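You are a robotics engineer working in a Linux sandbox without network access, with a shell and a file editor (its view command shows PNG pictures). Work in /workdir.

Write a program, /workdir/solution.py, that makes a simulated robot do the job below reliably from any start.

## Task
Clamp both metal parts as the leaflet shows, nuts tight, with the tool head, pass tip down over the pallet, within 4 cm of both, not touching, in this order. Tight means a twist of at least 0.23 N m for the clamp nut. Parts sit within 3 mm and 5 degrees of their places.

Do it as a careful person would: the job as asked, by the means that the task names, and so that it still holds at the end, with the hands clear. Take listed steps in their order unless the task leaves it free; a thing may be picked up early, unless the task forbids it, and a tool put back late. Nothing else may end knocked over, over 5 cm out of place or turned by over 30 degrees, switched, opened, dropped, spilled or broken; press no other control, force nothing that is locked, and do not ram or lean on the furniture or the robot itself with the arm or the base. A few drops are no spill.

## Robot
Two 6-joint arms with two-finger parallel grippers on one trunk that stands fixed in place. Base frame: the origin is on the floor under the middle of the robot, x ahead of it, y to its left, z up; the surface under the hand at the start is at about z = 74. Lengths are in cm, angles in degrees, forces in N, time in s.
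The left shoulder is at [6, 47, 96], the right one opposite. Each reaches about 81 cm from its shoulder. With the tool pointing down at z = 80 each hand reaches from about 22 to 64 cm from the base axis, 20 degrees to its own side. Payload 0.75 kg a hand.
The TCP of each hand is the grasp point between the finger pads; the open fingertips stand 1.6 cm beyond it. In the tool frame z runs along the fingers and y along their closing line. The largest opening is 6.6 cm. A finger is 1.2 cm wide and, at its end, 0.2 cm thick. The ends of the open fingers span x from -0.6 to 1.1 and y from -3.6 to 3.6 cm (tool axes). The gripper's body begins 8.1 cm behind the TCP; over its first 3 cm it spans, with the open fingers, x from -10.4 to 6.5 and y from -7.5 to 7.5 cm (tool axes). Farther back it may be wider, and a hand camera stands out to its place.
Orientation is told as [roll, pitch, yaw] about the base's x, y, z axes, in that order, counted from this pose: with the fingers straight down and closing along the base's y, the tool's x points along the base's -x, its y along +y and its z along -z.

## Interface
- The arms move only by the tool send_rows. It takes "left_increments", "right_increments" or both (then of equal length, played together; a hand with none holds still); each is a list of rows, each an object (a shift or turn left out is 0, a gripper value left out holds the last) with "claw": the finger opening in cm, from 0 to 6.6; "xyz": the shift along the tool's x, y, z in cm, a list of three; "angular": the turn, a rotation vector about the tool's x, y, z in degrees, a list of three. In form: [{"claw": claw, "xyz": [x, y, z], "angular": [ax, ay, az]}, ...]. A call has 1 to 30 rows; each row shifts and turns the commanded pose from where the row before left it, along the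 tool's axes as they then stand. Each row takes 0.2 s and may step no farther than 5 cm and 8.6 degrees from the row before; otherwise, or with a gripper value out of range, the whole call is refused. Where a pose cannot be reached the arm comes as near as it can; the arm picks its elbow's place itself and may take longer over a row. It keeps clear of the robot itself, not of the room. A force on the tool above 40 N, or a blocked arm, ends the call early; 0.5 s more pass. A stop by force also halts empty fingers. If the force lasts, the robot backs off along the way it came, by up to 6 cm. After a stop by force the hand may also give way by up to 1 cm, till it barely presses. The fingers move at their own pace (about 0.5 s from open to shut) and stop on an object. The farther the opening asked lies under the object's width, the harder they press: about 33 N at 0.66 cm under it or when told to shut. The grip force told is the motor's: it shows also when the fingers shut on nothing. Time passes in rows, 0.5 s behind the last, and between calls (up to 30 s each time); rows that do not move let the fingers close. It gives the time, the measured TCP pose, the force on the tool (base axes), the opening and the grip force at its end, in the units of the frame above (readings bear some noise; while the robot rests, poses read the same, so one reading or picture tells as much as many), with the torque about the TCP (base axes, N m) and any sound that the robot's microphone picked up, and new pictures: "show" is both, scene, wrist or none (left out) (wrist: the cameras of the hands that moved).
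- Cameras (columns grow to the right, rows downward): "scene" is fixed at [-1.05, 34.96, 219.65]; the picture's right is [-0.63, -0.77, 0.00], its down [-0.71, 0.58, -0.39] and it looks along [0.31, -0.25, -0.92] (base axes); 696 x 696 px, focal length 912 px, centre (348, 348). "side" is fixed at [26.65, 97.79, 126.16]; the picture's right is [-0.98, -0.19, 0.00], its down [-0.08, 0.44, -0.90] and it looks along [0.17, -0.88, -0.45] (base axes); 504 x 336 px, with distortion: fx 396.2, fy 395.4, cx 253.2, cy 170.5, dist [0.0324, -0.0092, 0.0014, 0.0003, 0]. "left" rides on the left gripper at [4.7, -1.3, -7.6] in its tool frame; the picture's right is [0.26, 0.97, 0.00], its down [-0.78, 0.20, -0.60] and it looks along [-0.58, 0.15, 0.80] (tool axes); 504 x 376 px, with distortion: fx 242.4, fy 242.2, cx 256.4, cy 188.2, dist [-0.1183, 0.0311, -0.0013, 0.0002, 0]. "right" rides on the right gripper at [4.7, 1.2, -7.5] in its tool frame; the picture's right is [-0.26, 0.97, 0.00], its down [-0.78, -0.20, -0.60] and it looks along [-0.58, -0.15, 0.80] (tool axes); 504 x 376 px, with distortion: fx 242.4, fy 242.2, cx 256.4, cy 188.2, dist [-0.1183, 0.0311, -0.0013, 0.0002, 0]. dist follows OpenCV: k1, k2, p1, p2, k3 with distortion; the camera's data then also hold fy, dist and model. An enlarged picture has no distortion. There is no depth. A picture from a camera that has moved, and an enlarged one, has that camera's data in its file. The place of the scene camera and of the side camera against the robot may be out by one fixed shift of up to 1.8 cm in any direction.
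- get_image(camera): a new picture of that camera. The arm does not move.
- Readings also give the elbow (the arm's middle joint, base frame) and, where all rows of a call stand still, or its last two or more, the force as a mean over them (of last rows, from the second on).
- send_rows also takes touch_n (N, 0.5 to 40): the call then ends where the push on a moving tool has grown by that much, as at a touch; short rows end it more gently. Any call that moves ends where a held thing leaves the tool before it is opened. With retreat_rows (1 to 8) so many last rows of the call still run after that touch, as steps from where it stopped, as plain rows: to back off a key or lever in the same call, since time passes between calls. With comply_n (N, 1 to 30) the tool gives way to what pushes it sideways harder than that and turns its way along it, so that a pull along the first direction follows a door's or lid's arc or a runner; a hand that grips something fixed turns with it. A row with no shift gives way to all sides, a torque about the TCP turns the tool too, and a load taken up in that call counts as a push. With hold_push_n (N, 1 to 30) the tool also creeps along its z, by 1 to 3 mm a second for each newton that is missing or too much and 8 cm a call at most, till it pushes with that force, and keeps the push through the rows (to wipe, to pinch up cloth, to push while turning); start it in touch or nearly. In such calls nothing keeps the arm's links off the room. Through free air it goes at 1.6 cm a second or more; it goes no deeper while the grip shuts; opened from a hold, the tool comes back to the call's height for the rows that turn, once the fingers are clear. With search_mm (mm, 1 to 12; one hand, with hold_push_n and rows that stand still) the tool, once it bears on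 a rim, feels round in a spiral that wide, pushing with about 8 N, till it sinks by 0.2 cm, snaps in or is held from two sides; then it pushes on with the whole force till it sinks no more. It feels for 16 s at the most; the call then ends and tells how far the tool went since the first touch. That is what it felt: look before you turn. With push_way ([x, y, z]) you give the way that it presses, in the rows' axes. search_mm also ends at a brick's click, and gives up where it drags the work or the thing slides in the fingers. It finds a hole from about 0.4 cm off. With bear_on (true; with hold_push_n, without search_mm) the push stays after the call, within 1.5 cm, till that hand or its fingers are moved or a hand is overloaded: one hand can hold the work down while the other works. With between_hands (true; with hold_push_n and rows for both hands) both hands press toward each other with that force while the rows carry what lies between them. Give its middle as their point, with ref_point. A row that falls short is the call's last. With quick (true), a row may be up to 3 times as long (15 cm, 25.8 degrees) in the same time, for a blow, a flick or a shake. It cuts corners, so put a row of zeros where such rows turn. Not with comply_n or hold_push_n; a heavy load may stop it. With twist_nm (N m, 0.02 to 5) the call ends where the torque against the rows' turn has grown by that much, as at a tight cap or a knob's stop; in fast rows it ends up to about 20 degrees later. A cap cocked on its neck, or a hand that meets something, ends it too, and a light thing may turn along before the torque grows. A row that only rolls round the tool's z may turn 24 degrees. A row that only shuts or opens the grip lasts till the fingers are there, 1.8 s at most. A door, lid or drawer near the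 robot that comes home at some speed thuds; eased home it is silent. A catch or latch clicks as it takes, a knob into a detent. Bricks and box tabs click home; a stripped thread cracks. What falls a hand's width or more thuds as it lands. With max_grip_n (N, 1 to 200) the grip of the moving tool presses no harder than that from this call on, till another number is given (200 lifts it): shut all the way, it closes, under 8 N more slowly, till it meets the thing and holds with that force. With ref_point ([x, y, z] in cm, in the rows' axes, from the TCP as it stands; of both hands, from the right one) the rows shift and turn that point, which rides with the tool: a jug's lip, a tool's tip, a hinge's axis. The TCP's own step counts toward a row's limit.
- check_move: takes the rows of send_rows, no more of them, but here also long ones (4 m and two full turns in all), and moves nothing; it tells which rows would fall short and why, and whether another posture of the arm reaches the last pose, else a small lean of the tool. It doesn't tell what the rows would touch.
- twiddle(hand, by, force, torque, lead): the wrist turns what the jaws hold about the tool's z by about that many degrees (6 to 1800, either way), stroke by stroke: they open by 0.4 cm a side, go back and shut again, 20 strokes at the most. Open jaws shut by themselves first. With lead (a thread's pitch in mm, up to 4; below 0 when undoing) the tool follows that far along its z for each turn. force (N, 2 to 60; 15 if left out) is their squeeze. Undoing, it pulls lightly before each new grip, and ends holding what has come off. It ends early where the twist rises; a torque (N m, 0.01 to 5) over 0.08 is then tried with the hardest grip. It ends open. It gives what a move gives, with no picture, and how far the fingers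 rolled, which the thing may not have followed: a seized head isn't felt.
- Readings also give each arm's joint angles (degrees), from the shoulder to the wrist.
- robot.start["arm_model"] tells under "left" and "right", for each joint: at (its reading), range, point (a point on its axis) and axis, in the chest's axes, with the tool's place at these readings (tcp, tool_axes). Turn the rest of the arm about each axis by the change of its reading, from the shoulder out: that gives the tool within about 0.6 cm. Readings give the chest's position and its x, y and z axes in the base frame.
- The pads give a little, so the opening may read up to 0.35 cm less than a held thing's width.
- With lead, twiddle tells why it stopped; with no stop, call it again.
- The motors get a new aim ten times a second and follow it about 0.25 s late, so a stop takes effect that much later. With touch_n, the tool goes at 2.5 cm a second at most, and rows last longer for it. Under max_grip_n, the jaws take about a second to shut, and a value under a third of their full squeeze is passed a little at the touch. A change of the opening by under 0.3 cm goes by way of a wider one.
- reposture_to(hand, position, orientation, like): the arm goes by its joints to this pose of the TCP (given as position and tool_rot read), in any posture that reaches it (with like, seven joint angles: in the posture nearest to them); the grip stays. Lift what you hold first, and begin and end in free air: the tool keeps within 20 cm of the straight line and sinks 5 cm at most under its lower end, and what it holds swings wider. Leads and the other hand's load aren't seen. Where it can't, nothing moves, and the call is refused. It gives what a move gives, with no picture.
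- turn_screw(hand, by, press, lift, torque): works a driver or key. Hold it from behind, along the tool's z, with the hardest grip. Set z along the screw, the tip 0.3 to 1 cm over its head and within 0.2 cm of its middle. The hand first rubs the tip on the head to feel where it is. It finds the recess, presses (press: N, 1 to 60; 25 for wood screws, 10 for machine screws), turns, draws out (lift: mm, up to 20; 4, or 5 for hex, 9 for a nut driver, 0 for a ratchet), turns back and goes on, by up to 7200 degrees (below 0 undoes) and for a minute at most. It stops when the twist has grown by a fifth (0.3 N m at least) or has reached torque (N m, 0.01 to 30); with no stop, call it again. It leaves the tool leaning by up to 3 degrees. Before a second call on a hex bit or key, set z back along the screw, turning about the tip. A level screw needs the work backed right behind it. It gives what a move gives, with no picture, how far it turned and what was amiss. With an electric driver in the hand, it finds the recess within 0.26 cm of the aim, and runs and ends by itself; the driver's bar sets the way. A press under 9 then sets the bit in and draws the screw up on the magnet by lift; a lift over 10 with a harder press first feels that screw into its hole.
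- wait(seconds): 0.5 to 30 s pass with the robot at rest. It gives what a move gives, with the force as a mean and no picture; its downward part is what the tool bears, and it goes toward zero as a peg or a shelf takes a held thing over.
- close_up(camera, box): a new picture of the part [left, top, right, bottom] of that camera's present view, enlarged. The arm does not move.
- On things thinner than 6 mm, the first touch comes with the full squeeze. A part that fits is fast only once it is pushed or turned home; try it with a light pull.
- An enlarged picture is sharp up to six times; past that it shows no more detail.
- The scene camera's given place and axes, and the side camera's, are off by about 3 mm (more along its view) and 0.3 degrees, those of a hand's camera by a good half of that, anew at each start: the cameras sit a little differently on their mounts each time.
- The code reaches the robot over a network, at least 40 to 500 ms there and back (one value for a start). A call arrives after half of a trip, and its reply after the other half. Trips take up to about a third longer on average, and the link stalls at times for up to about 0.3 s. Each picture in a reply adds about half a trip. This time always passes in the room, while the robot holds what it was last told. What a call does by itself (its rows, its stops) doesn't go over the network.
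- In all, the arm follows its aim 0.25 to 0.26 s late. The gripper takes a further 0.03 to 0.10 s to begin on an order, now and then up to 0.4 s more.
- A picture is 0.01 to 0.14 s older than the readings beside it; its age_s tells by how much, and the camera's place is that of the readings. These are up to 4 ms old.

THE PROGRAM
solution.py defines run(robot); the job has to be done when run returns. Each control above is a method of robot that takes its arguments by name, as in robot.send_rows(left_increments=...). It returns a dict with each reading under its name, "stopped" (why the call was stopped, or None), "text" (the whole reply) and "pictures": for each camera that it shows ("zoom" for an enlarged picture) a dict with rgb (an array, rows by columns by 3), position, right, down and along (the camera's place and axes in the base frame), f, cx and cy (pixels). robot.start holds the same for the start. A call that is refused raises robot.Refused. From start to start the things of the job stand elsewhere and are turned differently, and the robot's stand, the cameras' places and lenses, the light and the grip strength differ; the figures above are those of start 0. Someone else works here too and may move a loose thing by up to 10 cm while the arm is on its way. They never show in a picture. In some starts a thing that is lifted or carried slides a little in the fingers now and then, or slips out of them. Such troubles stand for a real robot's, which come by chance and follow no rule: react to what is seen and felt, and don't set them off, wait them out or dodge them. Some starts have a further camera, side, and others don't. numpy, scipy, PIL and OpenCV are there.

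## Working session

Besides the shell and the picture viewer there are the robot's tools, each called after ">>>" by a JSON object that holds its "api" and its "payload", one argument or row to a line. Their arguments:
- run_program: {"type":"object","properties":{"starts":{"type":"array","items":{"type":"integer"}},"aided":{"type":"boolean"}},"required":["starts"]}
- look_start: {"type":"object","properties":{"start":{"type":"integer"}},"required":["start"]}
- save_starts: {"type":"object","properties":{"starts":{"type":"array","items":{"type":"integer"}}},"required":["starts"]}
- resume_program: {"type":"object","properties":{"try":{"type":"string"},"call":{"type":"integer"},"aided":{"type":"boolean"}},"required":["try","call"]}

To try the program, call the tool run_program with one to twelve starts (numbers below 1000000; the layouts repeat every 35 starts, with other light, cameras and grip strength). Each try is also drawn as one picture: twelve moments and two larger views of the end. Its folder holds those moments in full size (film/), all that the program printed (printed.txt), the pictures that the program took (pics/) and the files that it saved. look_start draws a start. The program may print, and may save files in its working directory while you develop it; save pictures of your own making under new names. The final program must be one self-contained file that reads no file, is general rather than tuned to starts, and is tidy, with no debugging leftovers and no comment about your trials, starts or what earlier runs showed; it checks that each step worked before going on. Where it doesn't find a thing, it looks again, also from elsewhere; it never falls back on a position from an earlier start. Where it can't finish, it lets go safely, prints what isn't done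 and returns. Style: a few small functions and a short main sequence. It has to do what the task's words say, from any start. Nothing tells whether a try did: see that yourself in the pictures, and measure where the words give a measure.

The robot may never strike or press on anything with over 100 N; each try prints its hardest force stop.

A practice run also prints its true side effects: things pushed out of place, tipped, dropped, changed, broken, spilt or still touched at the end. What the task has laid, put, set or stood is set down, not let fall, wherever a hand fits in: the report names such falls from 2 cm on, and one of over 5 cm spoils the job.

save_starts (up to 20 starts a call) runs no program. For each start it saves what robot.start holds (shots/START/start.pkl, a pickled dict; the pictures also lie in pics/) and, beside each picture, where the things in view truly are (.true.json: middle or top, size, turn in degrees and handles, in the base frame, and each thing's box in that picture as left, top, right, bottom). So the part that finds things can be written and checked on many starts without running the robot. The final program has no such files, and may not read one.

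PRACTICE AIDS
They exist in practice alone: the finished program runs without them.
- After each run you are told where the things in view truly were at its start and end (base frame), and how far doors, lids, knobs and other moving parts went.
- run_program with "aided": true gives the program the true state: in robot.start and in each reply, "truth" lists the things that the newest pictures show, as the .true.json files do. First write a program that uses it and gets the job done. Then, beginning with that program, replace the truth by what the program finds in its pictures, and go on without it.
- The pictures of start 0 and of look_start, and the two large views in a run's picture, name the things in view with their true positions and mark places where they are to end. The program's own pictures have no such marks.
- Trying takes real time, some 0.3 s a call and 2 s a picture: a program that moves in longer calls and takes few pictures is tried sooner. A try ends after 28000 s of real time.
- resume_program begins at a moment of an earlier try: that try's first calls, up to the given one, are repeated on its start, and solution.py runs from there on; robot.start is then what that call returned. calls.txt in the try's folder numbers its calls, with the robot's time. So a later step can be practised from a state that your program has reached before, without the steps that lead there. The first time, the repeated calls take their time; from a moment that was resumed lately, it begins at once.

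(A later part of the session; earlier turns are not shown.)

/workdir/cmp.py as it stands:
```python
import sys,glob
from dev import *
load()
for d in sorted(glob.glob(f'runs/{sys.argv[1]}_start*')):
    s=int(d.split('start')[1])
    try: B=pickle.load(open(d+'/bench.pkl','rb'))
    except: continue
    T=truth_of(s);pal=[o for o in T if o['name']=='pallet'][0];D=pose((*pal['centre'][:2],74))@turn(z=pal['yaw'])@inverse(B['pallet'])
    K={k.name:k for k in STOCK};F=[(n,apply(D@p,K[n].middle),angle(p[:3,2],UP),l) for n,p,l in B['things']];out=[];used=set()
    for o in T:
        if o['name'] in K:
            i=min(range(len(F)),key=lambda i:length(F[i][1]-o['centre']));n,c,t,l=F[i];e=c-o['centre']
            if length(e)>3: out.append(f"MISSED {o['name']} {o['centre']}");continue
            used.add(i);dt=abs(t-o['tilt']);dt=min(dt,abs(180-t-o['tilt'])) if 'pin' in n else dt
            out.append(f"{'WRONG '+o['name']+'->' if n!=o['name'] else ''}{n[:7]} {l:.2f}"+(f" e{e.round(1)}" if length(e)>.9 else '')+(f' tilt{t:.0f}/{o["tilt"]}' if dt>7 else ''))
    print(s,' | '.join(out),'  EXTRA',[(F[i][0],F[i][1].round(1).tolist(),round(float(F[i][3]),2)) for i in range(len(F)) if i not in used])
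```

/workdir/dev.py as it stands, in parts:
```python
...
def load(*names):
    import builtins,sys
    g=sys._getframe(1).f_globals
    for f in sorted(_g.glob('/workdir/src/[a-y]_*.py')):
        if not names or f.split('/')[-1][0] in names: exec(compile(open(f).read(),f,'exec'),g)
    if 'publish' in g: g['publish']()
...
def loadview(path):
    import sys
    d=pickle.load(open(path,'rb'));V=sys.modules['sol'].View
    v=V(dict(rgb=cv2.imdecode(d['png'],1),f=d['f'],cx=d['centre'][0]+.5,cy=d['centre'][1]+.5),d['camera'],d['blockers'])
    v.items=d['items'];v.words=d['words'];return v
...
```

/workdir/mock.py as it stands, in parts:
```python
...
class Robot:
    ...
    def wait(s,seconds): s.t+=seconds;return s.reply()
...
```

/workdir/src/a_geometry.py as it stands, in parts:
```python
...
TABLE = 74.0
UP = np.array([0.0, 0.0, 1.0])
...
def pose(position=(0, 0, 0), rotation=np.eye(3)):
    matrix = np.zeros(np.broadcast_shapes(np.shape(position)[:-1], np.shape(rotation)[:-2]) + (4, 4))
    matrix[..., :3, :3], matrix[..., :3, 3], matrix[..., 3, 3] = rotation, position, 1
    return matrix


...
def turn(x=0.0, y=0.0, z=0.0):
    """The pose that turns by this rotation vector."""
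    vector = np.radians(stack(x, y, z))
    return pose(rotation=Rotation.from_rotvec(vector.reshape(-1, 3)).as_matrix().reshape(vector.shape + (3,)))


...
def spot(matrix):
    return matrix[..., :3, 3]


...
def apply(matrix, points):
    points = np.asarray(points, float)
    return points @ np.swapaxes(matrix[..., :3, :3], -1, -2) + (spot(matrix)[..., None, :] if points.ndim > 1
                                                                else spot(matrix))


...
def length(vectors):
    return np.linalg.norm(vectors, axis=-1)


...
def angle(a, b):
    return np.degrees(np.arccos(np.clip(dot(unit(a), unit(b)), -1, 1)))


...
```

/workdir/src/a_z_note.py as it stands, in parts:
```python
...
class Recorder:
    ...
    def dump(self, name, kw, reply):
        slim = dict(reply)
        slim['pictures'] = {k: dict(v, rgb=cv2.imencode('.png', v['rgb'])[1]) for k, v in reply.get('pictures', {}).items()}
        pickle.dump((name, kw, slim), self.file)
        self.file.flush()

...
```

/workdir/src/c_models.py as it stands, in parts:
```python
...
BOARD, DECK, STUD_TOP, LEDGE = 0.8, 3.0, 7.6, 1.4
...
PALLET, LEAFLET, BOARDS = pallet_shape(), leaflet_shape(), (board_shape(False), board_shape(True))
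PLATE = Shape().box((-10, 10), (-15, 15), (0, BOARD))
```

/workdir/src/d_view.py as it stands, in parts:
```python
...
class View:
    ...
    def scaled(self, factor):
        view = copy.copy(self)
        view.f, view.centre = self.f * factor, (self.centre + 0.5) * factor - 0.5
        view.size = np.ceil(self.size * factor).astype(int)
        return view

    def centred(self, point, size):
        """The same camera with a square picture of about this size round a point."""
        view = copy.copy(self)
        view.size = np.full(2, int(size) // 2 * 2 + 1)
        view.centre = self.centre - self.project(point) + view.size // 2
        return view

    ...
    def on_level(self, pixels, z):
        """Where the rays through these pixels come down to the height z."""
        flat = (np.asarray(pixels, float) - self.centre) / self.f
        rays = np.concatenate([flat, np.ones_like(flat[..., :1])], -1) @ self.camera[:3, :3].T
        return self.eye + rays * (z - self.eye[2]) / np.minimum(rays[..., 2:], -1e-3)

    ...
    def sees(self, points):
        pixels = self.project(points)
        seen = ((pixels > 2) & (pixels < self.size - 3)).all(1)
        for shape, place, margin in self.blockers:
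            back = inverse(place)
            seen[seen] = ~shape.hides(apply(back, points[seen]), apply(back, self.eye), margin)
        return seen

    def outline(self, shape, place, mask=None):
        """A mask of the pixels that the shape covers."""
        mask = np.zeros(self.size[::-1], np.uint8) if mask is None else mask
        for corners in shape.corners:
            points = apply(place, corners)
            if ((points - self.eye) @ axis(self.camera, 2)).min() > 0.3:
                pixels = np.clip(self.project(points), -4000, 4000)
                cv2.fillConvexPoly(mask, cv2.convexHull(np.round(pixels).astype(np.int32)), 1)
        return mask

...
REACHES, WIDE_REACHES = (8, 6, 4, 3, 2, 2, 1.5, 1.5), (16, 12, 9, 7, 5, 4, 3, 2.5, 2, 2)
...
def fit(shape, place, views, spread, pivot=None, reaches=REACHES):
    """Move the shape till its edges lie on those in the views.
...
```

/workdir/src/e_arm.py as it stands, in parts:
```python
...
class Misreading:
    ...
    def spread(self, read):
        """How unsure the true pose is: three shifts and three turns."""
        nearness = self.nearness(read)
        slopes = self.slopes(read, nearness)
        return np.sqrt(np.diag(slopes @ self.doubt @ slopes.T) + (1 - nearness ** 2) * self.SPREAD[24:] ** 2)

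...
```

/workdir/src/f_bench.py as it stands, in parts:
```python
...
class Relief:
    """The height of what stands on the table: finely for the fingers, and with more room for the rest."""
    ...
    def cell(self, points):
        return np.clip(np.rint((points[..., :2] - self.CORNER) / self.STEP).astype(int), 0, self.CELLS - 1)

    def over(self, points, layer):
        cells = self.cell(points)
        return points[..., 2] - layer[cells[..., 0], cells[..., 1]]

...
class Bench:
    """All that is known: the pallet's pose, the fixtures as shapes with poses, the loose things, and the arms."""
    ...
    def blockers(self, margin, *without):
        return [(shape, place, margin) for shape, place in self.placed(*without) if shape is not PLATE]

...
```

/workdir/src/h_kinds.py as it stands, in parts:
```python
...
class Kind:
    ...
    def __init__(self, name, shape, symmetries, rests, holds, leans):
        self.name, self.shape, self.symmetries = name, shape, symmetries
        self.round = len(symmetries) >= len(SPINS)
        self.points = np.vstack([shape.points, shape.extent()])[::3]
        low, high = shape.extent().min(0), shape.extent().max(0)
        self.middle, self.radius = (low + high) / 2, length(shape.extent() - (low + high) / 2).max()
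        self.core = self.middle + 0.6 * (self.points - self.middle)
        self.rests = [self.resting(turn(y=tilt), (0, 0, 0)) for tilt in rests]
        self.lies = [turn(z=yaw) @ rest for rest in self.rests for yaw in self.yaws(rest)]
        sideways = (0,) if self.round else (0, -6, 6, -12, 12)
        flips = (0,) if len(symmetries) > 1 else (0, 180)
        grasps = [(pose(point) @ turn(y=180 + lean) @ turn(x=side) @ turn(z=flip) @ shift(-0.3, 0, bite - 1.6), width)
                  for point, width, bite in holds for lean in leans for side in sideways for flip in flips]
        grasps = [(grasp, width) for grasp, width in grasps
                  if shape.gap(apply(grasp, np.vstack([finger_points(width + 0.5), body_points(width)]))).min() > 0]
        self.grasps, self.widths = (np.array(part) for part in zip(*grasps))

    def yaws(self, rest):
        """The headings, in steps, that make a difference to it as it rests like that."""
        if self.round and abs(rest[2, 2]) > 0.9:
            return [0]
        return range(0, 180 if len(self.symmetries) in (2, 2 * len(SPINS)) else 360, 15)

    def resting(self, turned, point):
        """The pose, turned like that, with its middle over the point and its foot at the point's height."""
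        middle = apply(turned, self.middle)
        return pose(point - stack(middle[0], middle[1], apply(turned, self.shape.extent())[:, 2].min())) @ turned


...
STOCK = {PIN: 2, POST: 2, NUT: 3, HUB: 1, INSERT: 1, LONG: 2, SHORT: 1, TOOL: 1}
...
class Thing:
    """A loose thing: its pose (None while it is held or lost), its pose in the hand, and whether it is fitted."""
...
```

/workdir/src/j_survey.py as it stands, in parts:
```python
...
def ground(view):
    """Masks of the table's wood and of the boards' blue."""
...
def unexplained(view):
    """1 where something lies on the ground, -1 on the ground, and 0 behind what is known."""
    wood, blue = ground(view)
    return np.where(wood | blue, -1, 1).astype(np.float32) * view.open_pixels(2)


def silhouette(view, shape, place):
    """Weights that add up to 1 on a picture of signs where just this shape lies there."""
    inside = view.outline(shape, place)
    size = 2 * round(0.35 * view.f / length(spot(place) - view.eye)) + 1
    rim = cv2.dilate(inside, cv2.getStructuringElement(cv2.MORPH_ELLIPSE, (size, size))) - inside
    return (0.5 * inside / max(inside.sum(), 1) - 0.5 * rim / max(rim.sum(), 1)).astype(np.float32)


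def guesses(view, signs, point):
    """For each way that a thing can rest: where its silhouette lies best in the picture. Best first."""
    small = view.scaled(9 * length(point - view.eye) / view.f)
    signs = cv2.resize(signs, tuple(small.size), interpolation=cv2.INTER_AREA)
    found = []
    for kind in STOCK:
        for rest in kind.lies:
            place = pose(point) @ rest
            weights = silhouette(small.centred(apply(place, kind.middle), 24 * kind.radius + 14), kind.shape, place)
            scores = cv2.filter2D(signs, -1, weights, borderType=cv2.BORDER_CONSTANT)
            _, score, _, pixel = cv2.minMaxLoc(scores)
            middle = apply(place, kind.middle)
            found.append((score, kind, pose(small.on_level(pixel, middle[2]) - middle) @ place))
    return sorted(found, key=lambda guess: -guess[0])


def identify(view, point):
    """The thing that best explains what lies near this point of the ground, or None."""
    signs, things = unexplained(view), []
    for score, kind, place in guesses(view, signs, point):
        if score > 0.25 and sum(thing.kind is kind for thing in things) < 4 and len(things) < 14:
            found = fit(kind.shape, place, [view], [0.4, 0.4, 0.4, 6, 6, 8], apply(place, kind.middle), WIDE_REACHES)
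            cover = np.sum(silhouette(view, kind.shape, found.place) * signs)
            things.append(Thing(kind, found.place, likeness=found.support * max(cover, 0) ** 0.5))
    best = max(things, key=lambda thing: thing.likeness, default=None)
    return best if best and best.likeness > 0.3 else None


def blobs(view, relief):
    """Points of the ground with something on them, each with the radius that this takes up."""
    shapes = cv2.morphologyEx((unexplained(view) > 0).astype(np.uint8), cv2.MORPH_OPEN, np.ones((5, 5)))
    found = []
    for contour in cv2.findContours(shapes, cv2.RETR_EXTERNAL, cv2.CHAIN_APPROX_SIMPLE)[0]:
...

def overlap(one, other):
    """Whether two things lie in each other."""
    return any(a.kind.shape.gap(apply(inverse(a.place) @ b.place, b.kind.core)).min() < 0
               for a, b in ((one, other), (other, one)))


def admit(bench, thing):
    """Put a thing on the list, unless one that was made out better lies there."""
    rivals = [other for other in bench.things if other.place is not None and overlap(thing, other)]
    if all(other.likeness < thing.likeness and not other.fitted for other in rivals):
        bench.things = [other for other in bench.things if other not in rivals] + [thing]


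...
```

View /workdir/view/a.png

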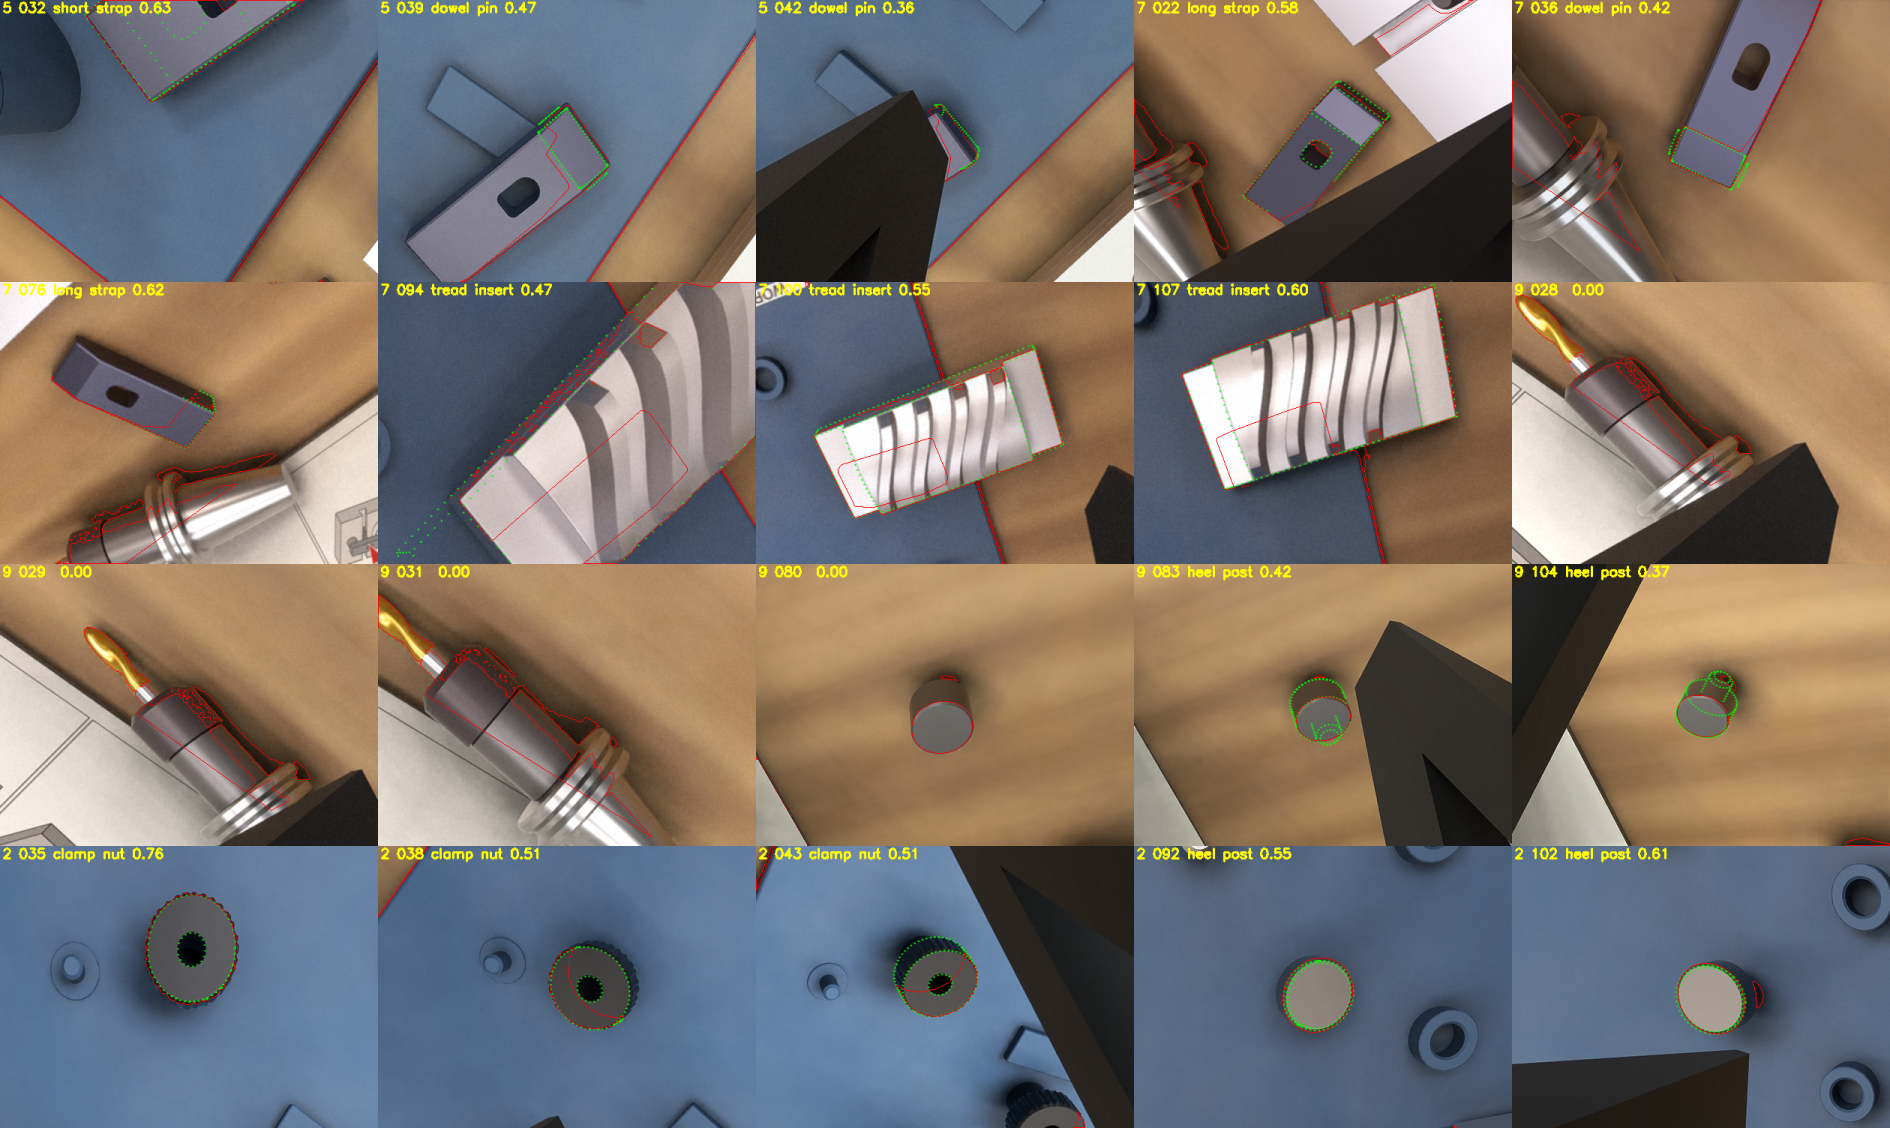

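```bash
cd /workdir; python3 - <<'E'
p='/workdir/src/j_survey.py';s=open(p).read()
a=s.index('def silhouette');b=s.index('def overlap')
s=s[:a]+'''def silhouette(view, shape, place):
    """Weights for a picture of signs: plus on the shape's top, minus round it. Its sides mirror the ground."""
    whole = view.outline(shape, place)
    top = whole & view.outline(shape, place, flat=True)
    size = 2 * round(0.35 * view.f / length(spot(place) - view.eye)) + 1
    rim = cv2.dilate(whole, cv2.getStructuringElement(cv2.MORPH_ELLIPSE, (size, size))) - whole
    return (0.5 * top / max(top.sum(), 1) - 0.5 * rim / max(rim.sum(), 1)).astype(np.float32)


def guesses(view, signs, point, floor):
    """For each way that a thing can rest: where its silhouette lies best in the picture. Best first."""
    small = view.scaled(9 * length(point - view.eye) / view.f)
    signs = cv2.resize(signs, tuple(small.size), interpolation=cv2.INTER_AREA)
    found = []
    for kind in STOCK:
        for place in pose(point) @ kind.lies:
            middle = apply(place, kind.middle)
            weights = silhouette(small.centred(middle, 24 * kind.radius + 14), kind.shape, place)
            _, score, _, pixel = cv2.minMaxLoc(cv2.filter2D(signs, -1, weights, borderType=cv2.BORDER_CONSTANT))
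            level = floor.level(small.on_level(pixel, middle[2]))
            found.append((score, kind, pose(small.on_level(pixel, middle[2] + level - point[2]) - middle) @ place))
    return sorted(found, key=lambda guess: -guess[0])


def likeness(view, signs, kind, found):
    """How sure it is that this fit shows such a thing, from its edges, its silhouette and how much of it shows."""
    weights = silhouette(view, kind.shape, found.place)
    cover = np.sum(weights * signs) / max(np.sum(np.abs(weights * signs)), 0.6)
    return found.support * cover * min(1, view.sees(apply(found.place, kind.points)).mean() / 0.9) ** 2


def identify(view, point, floor):
    """The thing that best explains what lies near this point of the ground, or None."""
    signs, things = unexplained(view), []
    for score, kind, place in guesses(view, signs, point, floor):
        if score > 0.25 and sum(thing.kind is kind for thing in things) < 4 and len(things) < 14:
            found = fit(kind.shape, place, [view], kind.spread(place, 0.4), apply(place, kind.middle), WIDE_REACHES)
            things.append(Thing(kind, found.place, likeness=likeness(view, signs, kind, found)))
    best = max(things, key=lambda thing: thing.likeness, default=None)
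    return best if best and best.likeness > 0.3 else None


def blobs(view, floor):
    """Points of the ground with something on them, each with the radius that this takes up."""
    shapes = cv2.morphologyEx((unexplained(view) > 0).astype(np.uint8), cv2.MORPH_OPEN, np.ones((5, 5)))
    found = []
    for contour in cv2.findContours(shapes, cv2.RETR_EXTERNAL, cv2.CHAIN_APPROX_SIMPLE)[0]:
        corners = view.on_level(contour[:, 0], TABLE + 1.5)[:, :2].astype(np.float32)
        (x, y), radius = cv2.minEnclosingCircle(corners)
        point = np.array([x, y, floor.level(np.array([x, y]))])
        if cv2.contourArea(corners) > 0.35 and radius < 14 and angle(point - view.eye, -UP) < 40:
            found.append((point, radius))
    return found


'''+s[b:]
open(p,'w').write(s)
p='/workdir/src/d_view.py';s=open(p).read()
s=s.replace('''    def outline(self, shape, place, mask=None):
        """A mask of the pixels that the shape covers."""''','''    def outline(self, shape, place, mask=None, flat=False):
        """A mask of the pixels that the shape covers, or with each solid pressed flat against its top."""''')
s=s.replace('''            points = apply(place, corners)
            if (''','''            points = apply(place, corners)
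            if flat:
                points[:, 2] = points[:, 2].max()
            if (''')
open(p,'w').write(s)
p='/workdir/src/f_bench.py';s=open(p).read()
s=s.replace('''    def over(self''','''    def level(self, point):
        """The height of the table or the board under a point."""
        return min(self.height[tuple(self.cell(point))], TABLE + BOARD)

    def over(self''')
open(p,'w').write(s)
p='/workdir/src/h_kinds.py';s=open(p).read()
s=s.replace("self.lies = [turn(z=yaw) @ rest for rest in self.rests for yaw in self.yaws(rest)]","self.lies = np.array([turn(z=yaw) @ rest for rest in self.rests for yaw in self.yaws(rest)])")
s=s.replace('''    def resting(self''','''    def spread(self, place, off):
        """How far it may be from a pose at rest. Only long and lying things rest aslant."""
        return [off, off, 0.08, 0.4, 0.4, 8] if self.radius < 2.5 and abs(place[2, 2]) > 0.9 else [off, off, 0.15, 4, 4, 8]

    def resting(self''')
open(p,'w').write(s)
E
cat > /tmp/a.py <<'E'
from dev import *
load()
import glob,time,os,sys
from multiprocessing import Pool
def job(s):
    d=f'runs/011_start{s}';B=pickle.load(open(d+'/bench.pkl','rb'))
    fx=[([PALLET,LEAFLET,PLATE,*BOARDS][i],p) for i,p in B['fixtures']];floor=Relief(fx)
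    bench=Bench([],B['pallet'],fx);last=None;log=[]
    edge={2:19.5,17:29.5,19:29.5}.get(s,24.5)
    for f in sorted(glob.glob(d+'/dbg/*.pkl')):
        w=pickle.load(open(f,'rb'))['words']
        if w[0]!='blob' or w[1][0]<edge or abs(w[1][1])>66 or (last is not None and (w[1]==last).all()): continue
        last=w[1];v=loadview(f);v.blockers=v.blockers[:1]+bench.blockers(.1,*bench.things)
        for _ in range(3):
            t=identify(v,w[1],floor)
            if t is None: break
            admit(bench,t);log.append((f,t.kind.name,t.place,t.likeness))
            v.blockers.append((t.kind.shape,t.place,.1))
            if not any(length((o-w[1])[:2])<w[2] for o,_ in blobs(v,floor)): break
    os.makedirs(f'runs/999_start{s}',exist_ok=True)
    pickle.dump(dict(B,things=[(t.kind.name,t.place,t.likeness) for t in bench.things],log=log),open(f'runs/999_start{s}/bench.pkl','wb'))
ids=[2,5,6,7,9,10,15,17,19]
if os.fork(): 
    for s in ids[::2]: job(s)
    os.wait()
else:
    for s in ids[1::2]: job(s)
    os._exit(0)
E
time OPENBLAS_NUM_THREADS=1 python3 - < /tmp/a.py; python3 cmp.py 999
```

```text
10 dowel p 0.67 | dowel p 0.61 | tread i 0.59 | hub bla 0.52 | heel po 0.72 | heel po 0.82 | long st 0.70 | long st 0.45 | short s 0.62 | clamp n 0.64 | clamp n 0.67 | clamp n 0.67 | tool he 0.45   EXTRA []
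15 dowel p 0.40 | dowel p 0.50 | tread i 0.48 | hub bla 0.52 | heel po 0.71 | heel po 0.73 | long st 0.59 | long st 0.78 | short s 0.61 | clamp n 0.69 | clamp n 0.66 | clamp n 0.70 | tool he 0.43   EXTRA []
17 dowel p 0.38 | dowel p 0.37 | tread i 0.61 | hub bla 0.49 | heel po 0.79 | heel po 0.75 | long st 0.69 | long st 0.66 | short s 0.59 | clamp n 0.65 | clamp n 0.71 | clamp n 0.66 | tool he 0.53   EXTRA []
19 dowel p 0.40 | dowel p 0.38 | tread i 0.50 | hub bla 0.56 | heel po 0.41 tilt180/0 | heel po 0.87 | long st 0.64 | long st 0.60 | short s 0.60 | clamp n 0.63 | clamp n 0.63 | clamp n 0.66 | tool he 0.49   EXTRA []
2 dowel p 0.49 | MISSED dowel pin [54.8, 25.5, 75.3] | tread i 0.63 | hub bla 0.63 | heel po 0.86 | heel po 0.45 tilt179/0 | long st 0.81 | long st 0.63 | short s 0.69 | clamp n 0.71 | clamp n 0.66 | clamp n 0.71 | tool he 0.43   EXTRA []
5 dowel p 0.49 | dowel p 0.45 | tread i 0.70 | hub bla 0.54 | heel po 0.87 | heel po 0.60 | long st 0.67 | long st 0.56 | short s 0.43 | clamp n 0.79 | clamp n 0.64 | clamp n 0.61 | MISSED tool head [31.0, -31.0, 77.1]   EXTRA []
6 dowel p 0.42 | dowel p 0.56 | tread i 0.49 tilt8/0 | hub bla 0.57 | heel po 0.75 | heel po 0.86 | WRONG long strap->dowel p 0.35 e[-0.4  2.5 -0.9] tilt91/7 | long st 0.73 | short s 0.70 | clamp n 0.52 | clamp n 0.66 | clamp n 0.64 | tool he 0.55   EXTRA []
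7 dowel p 0.35 | dowel p 0.47 | tread i 0.61 | hub bla 0.51 | heel po 0.40 tilt180/0 | heel po 0.68 | long st 0.73 | long st 0.61 | short s 0.64 tilt8/0 | clamp n 0.65 | clamp n 0.65 | clamp n 0.70 | MISSED tool head [61.4, -11.1, 76.3]   EXTRA []
9 dowel p 0.42 | dowel p 0.74 | tread i 0.31 e[ 1.2  0.2 -0.9] | hub bla 0.39 | heel po 0.82 | heel po 0.46 tilt75/0 | long st 0.64 | long st 0.62 | short s 0.61 | clamp n 0.65 | clamp n 0.73 | clamp n 0.71 | MISSED tool head [61.9, -10.0, 76.1]   EXTRA []
real	2m7.604s
user	3m49.979s
sys	0m0.690s
```

```bash
cd /workdir; wc -l src/*.py exp/*.py; ls runs | tail -30
```

```text
  109 src/a_geometry.py
   70 src/a_z_note.py
   78 src/b_shape.py
  121 src/c_models.py
  220 src/d_view.py
  204 src/e_arm.py
  165 src/f_bench.py
   93 src/g_pallet.py
   92 src/h_kinds.py
  100 src/i_plan.py
  189 src/j_survey.py
  183 src/k_handle.py
   38 exp/cal.py
   13 exp/first.py
   55 exp/fric.py
    9 exp/steps.py
    8 exp/survey.py
   13 exp/truth.py
 1760 total
007_start14
007_start17
007_start2
007_start5
007_start9
008_start0
008_start14
009_start0
009_start1
009_start3
010_start1
011_start10
011_start12
011_start15
011_start17
011_start19
011_start2
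011_start5
011_start6
011_start7
011_start9
999_start10
999_start15
999_start17
999_start19
999_start2
999_start5
999_start6
999_start7
999_start9
```

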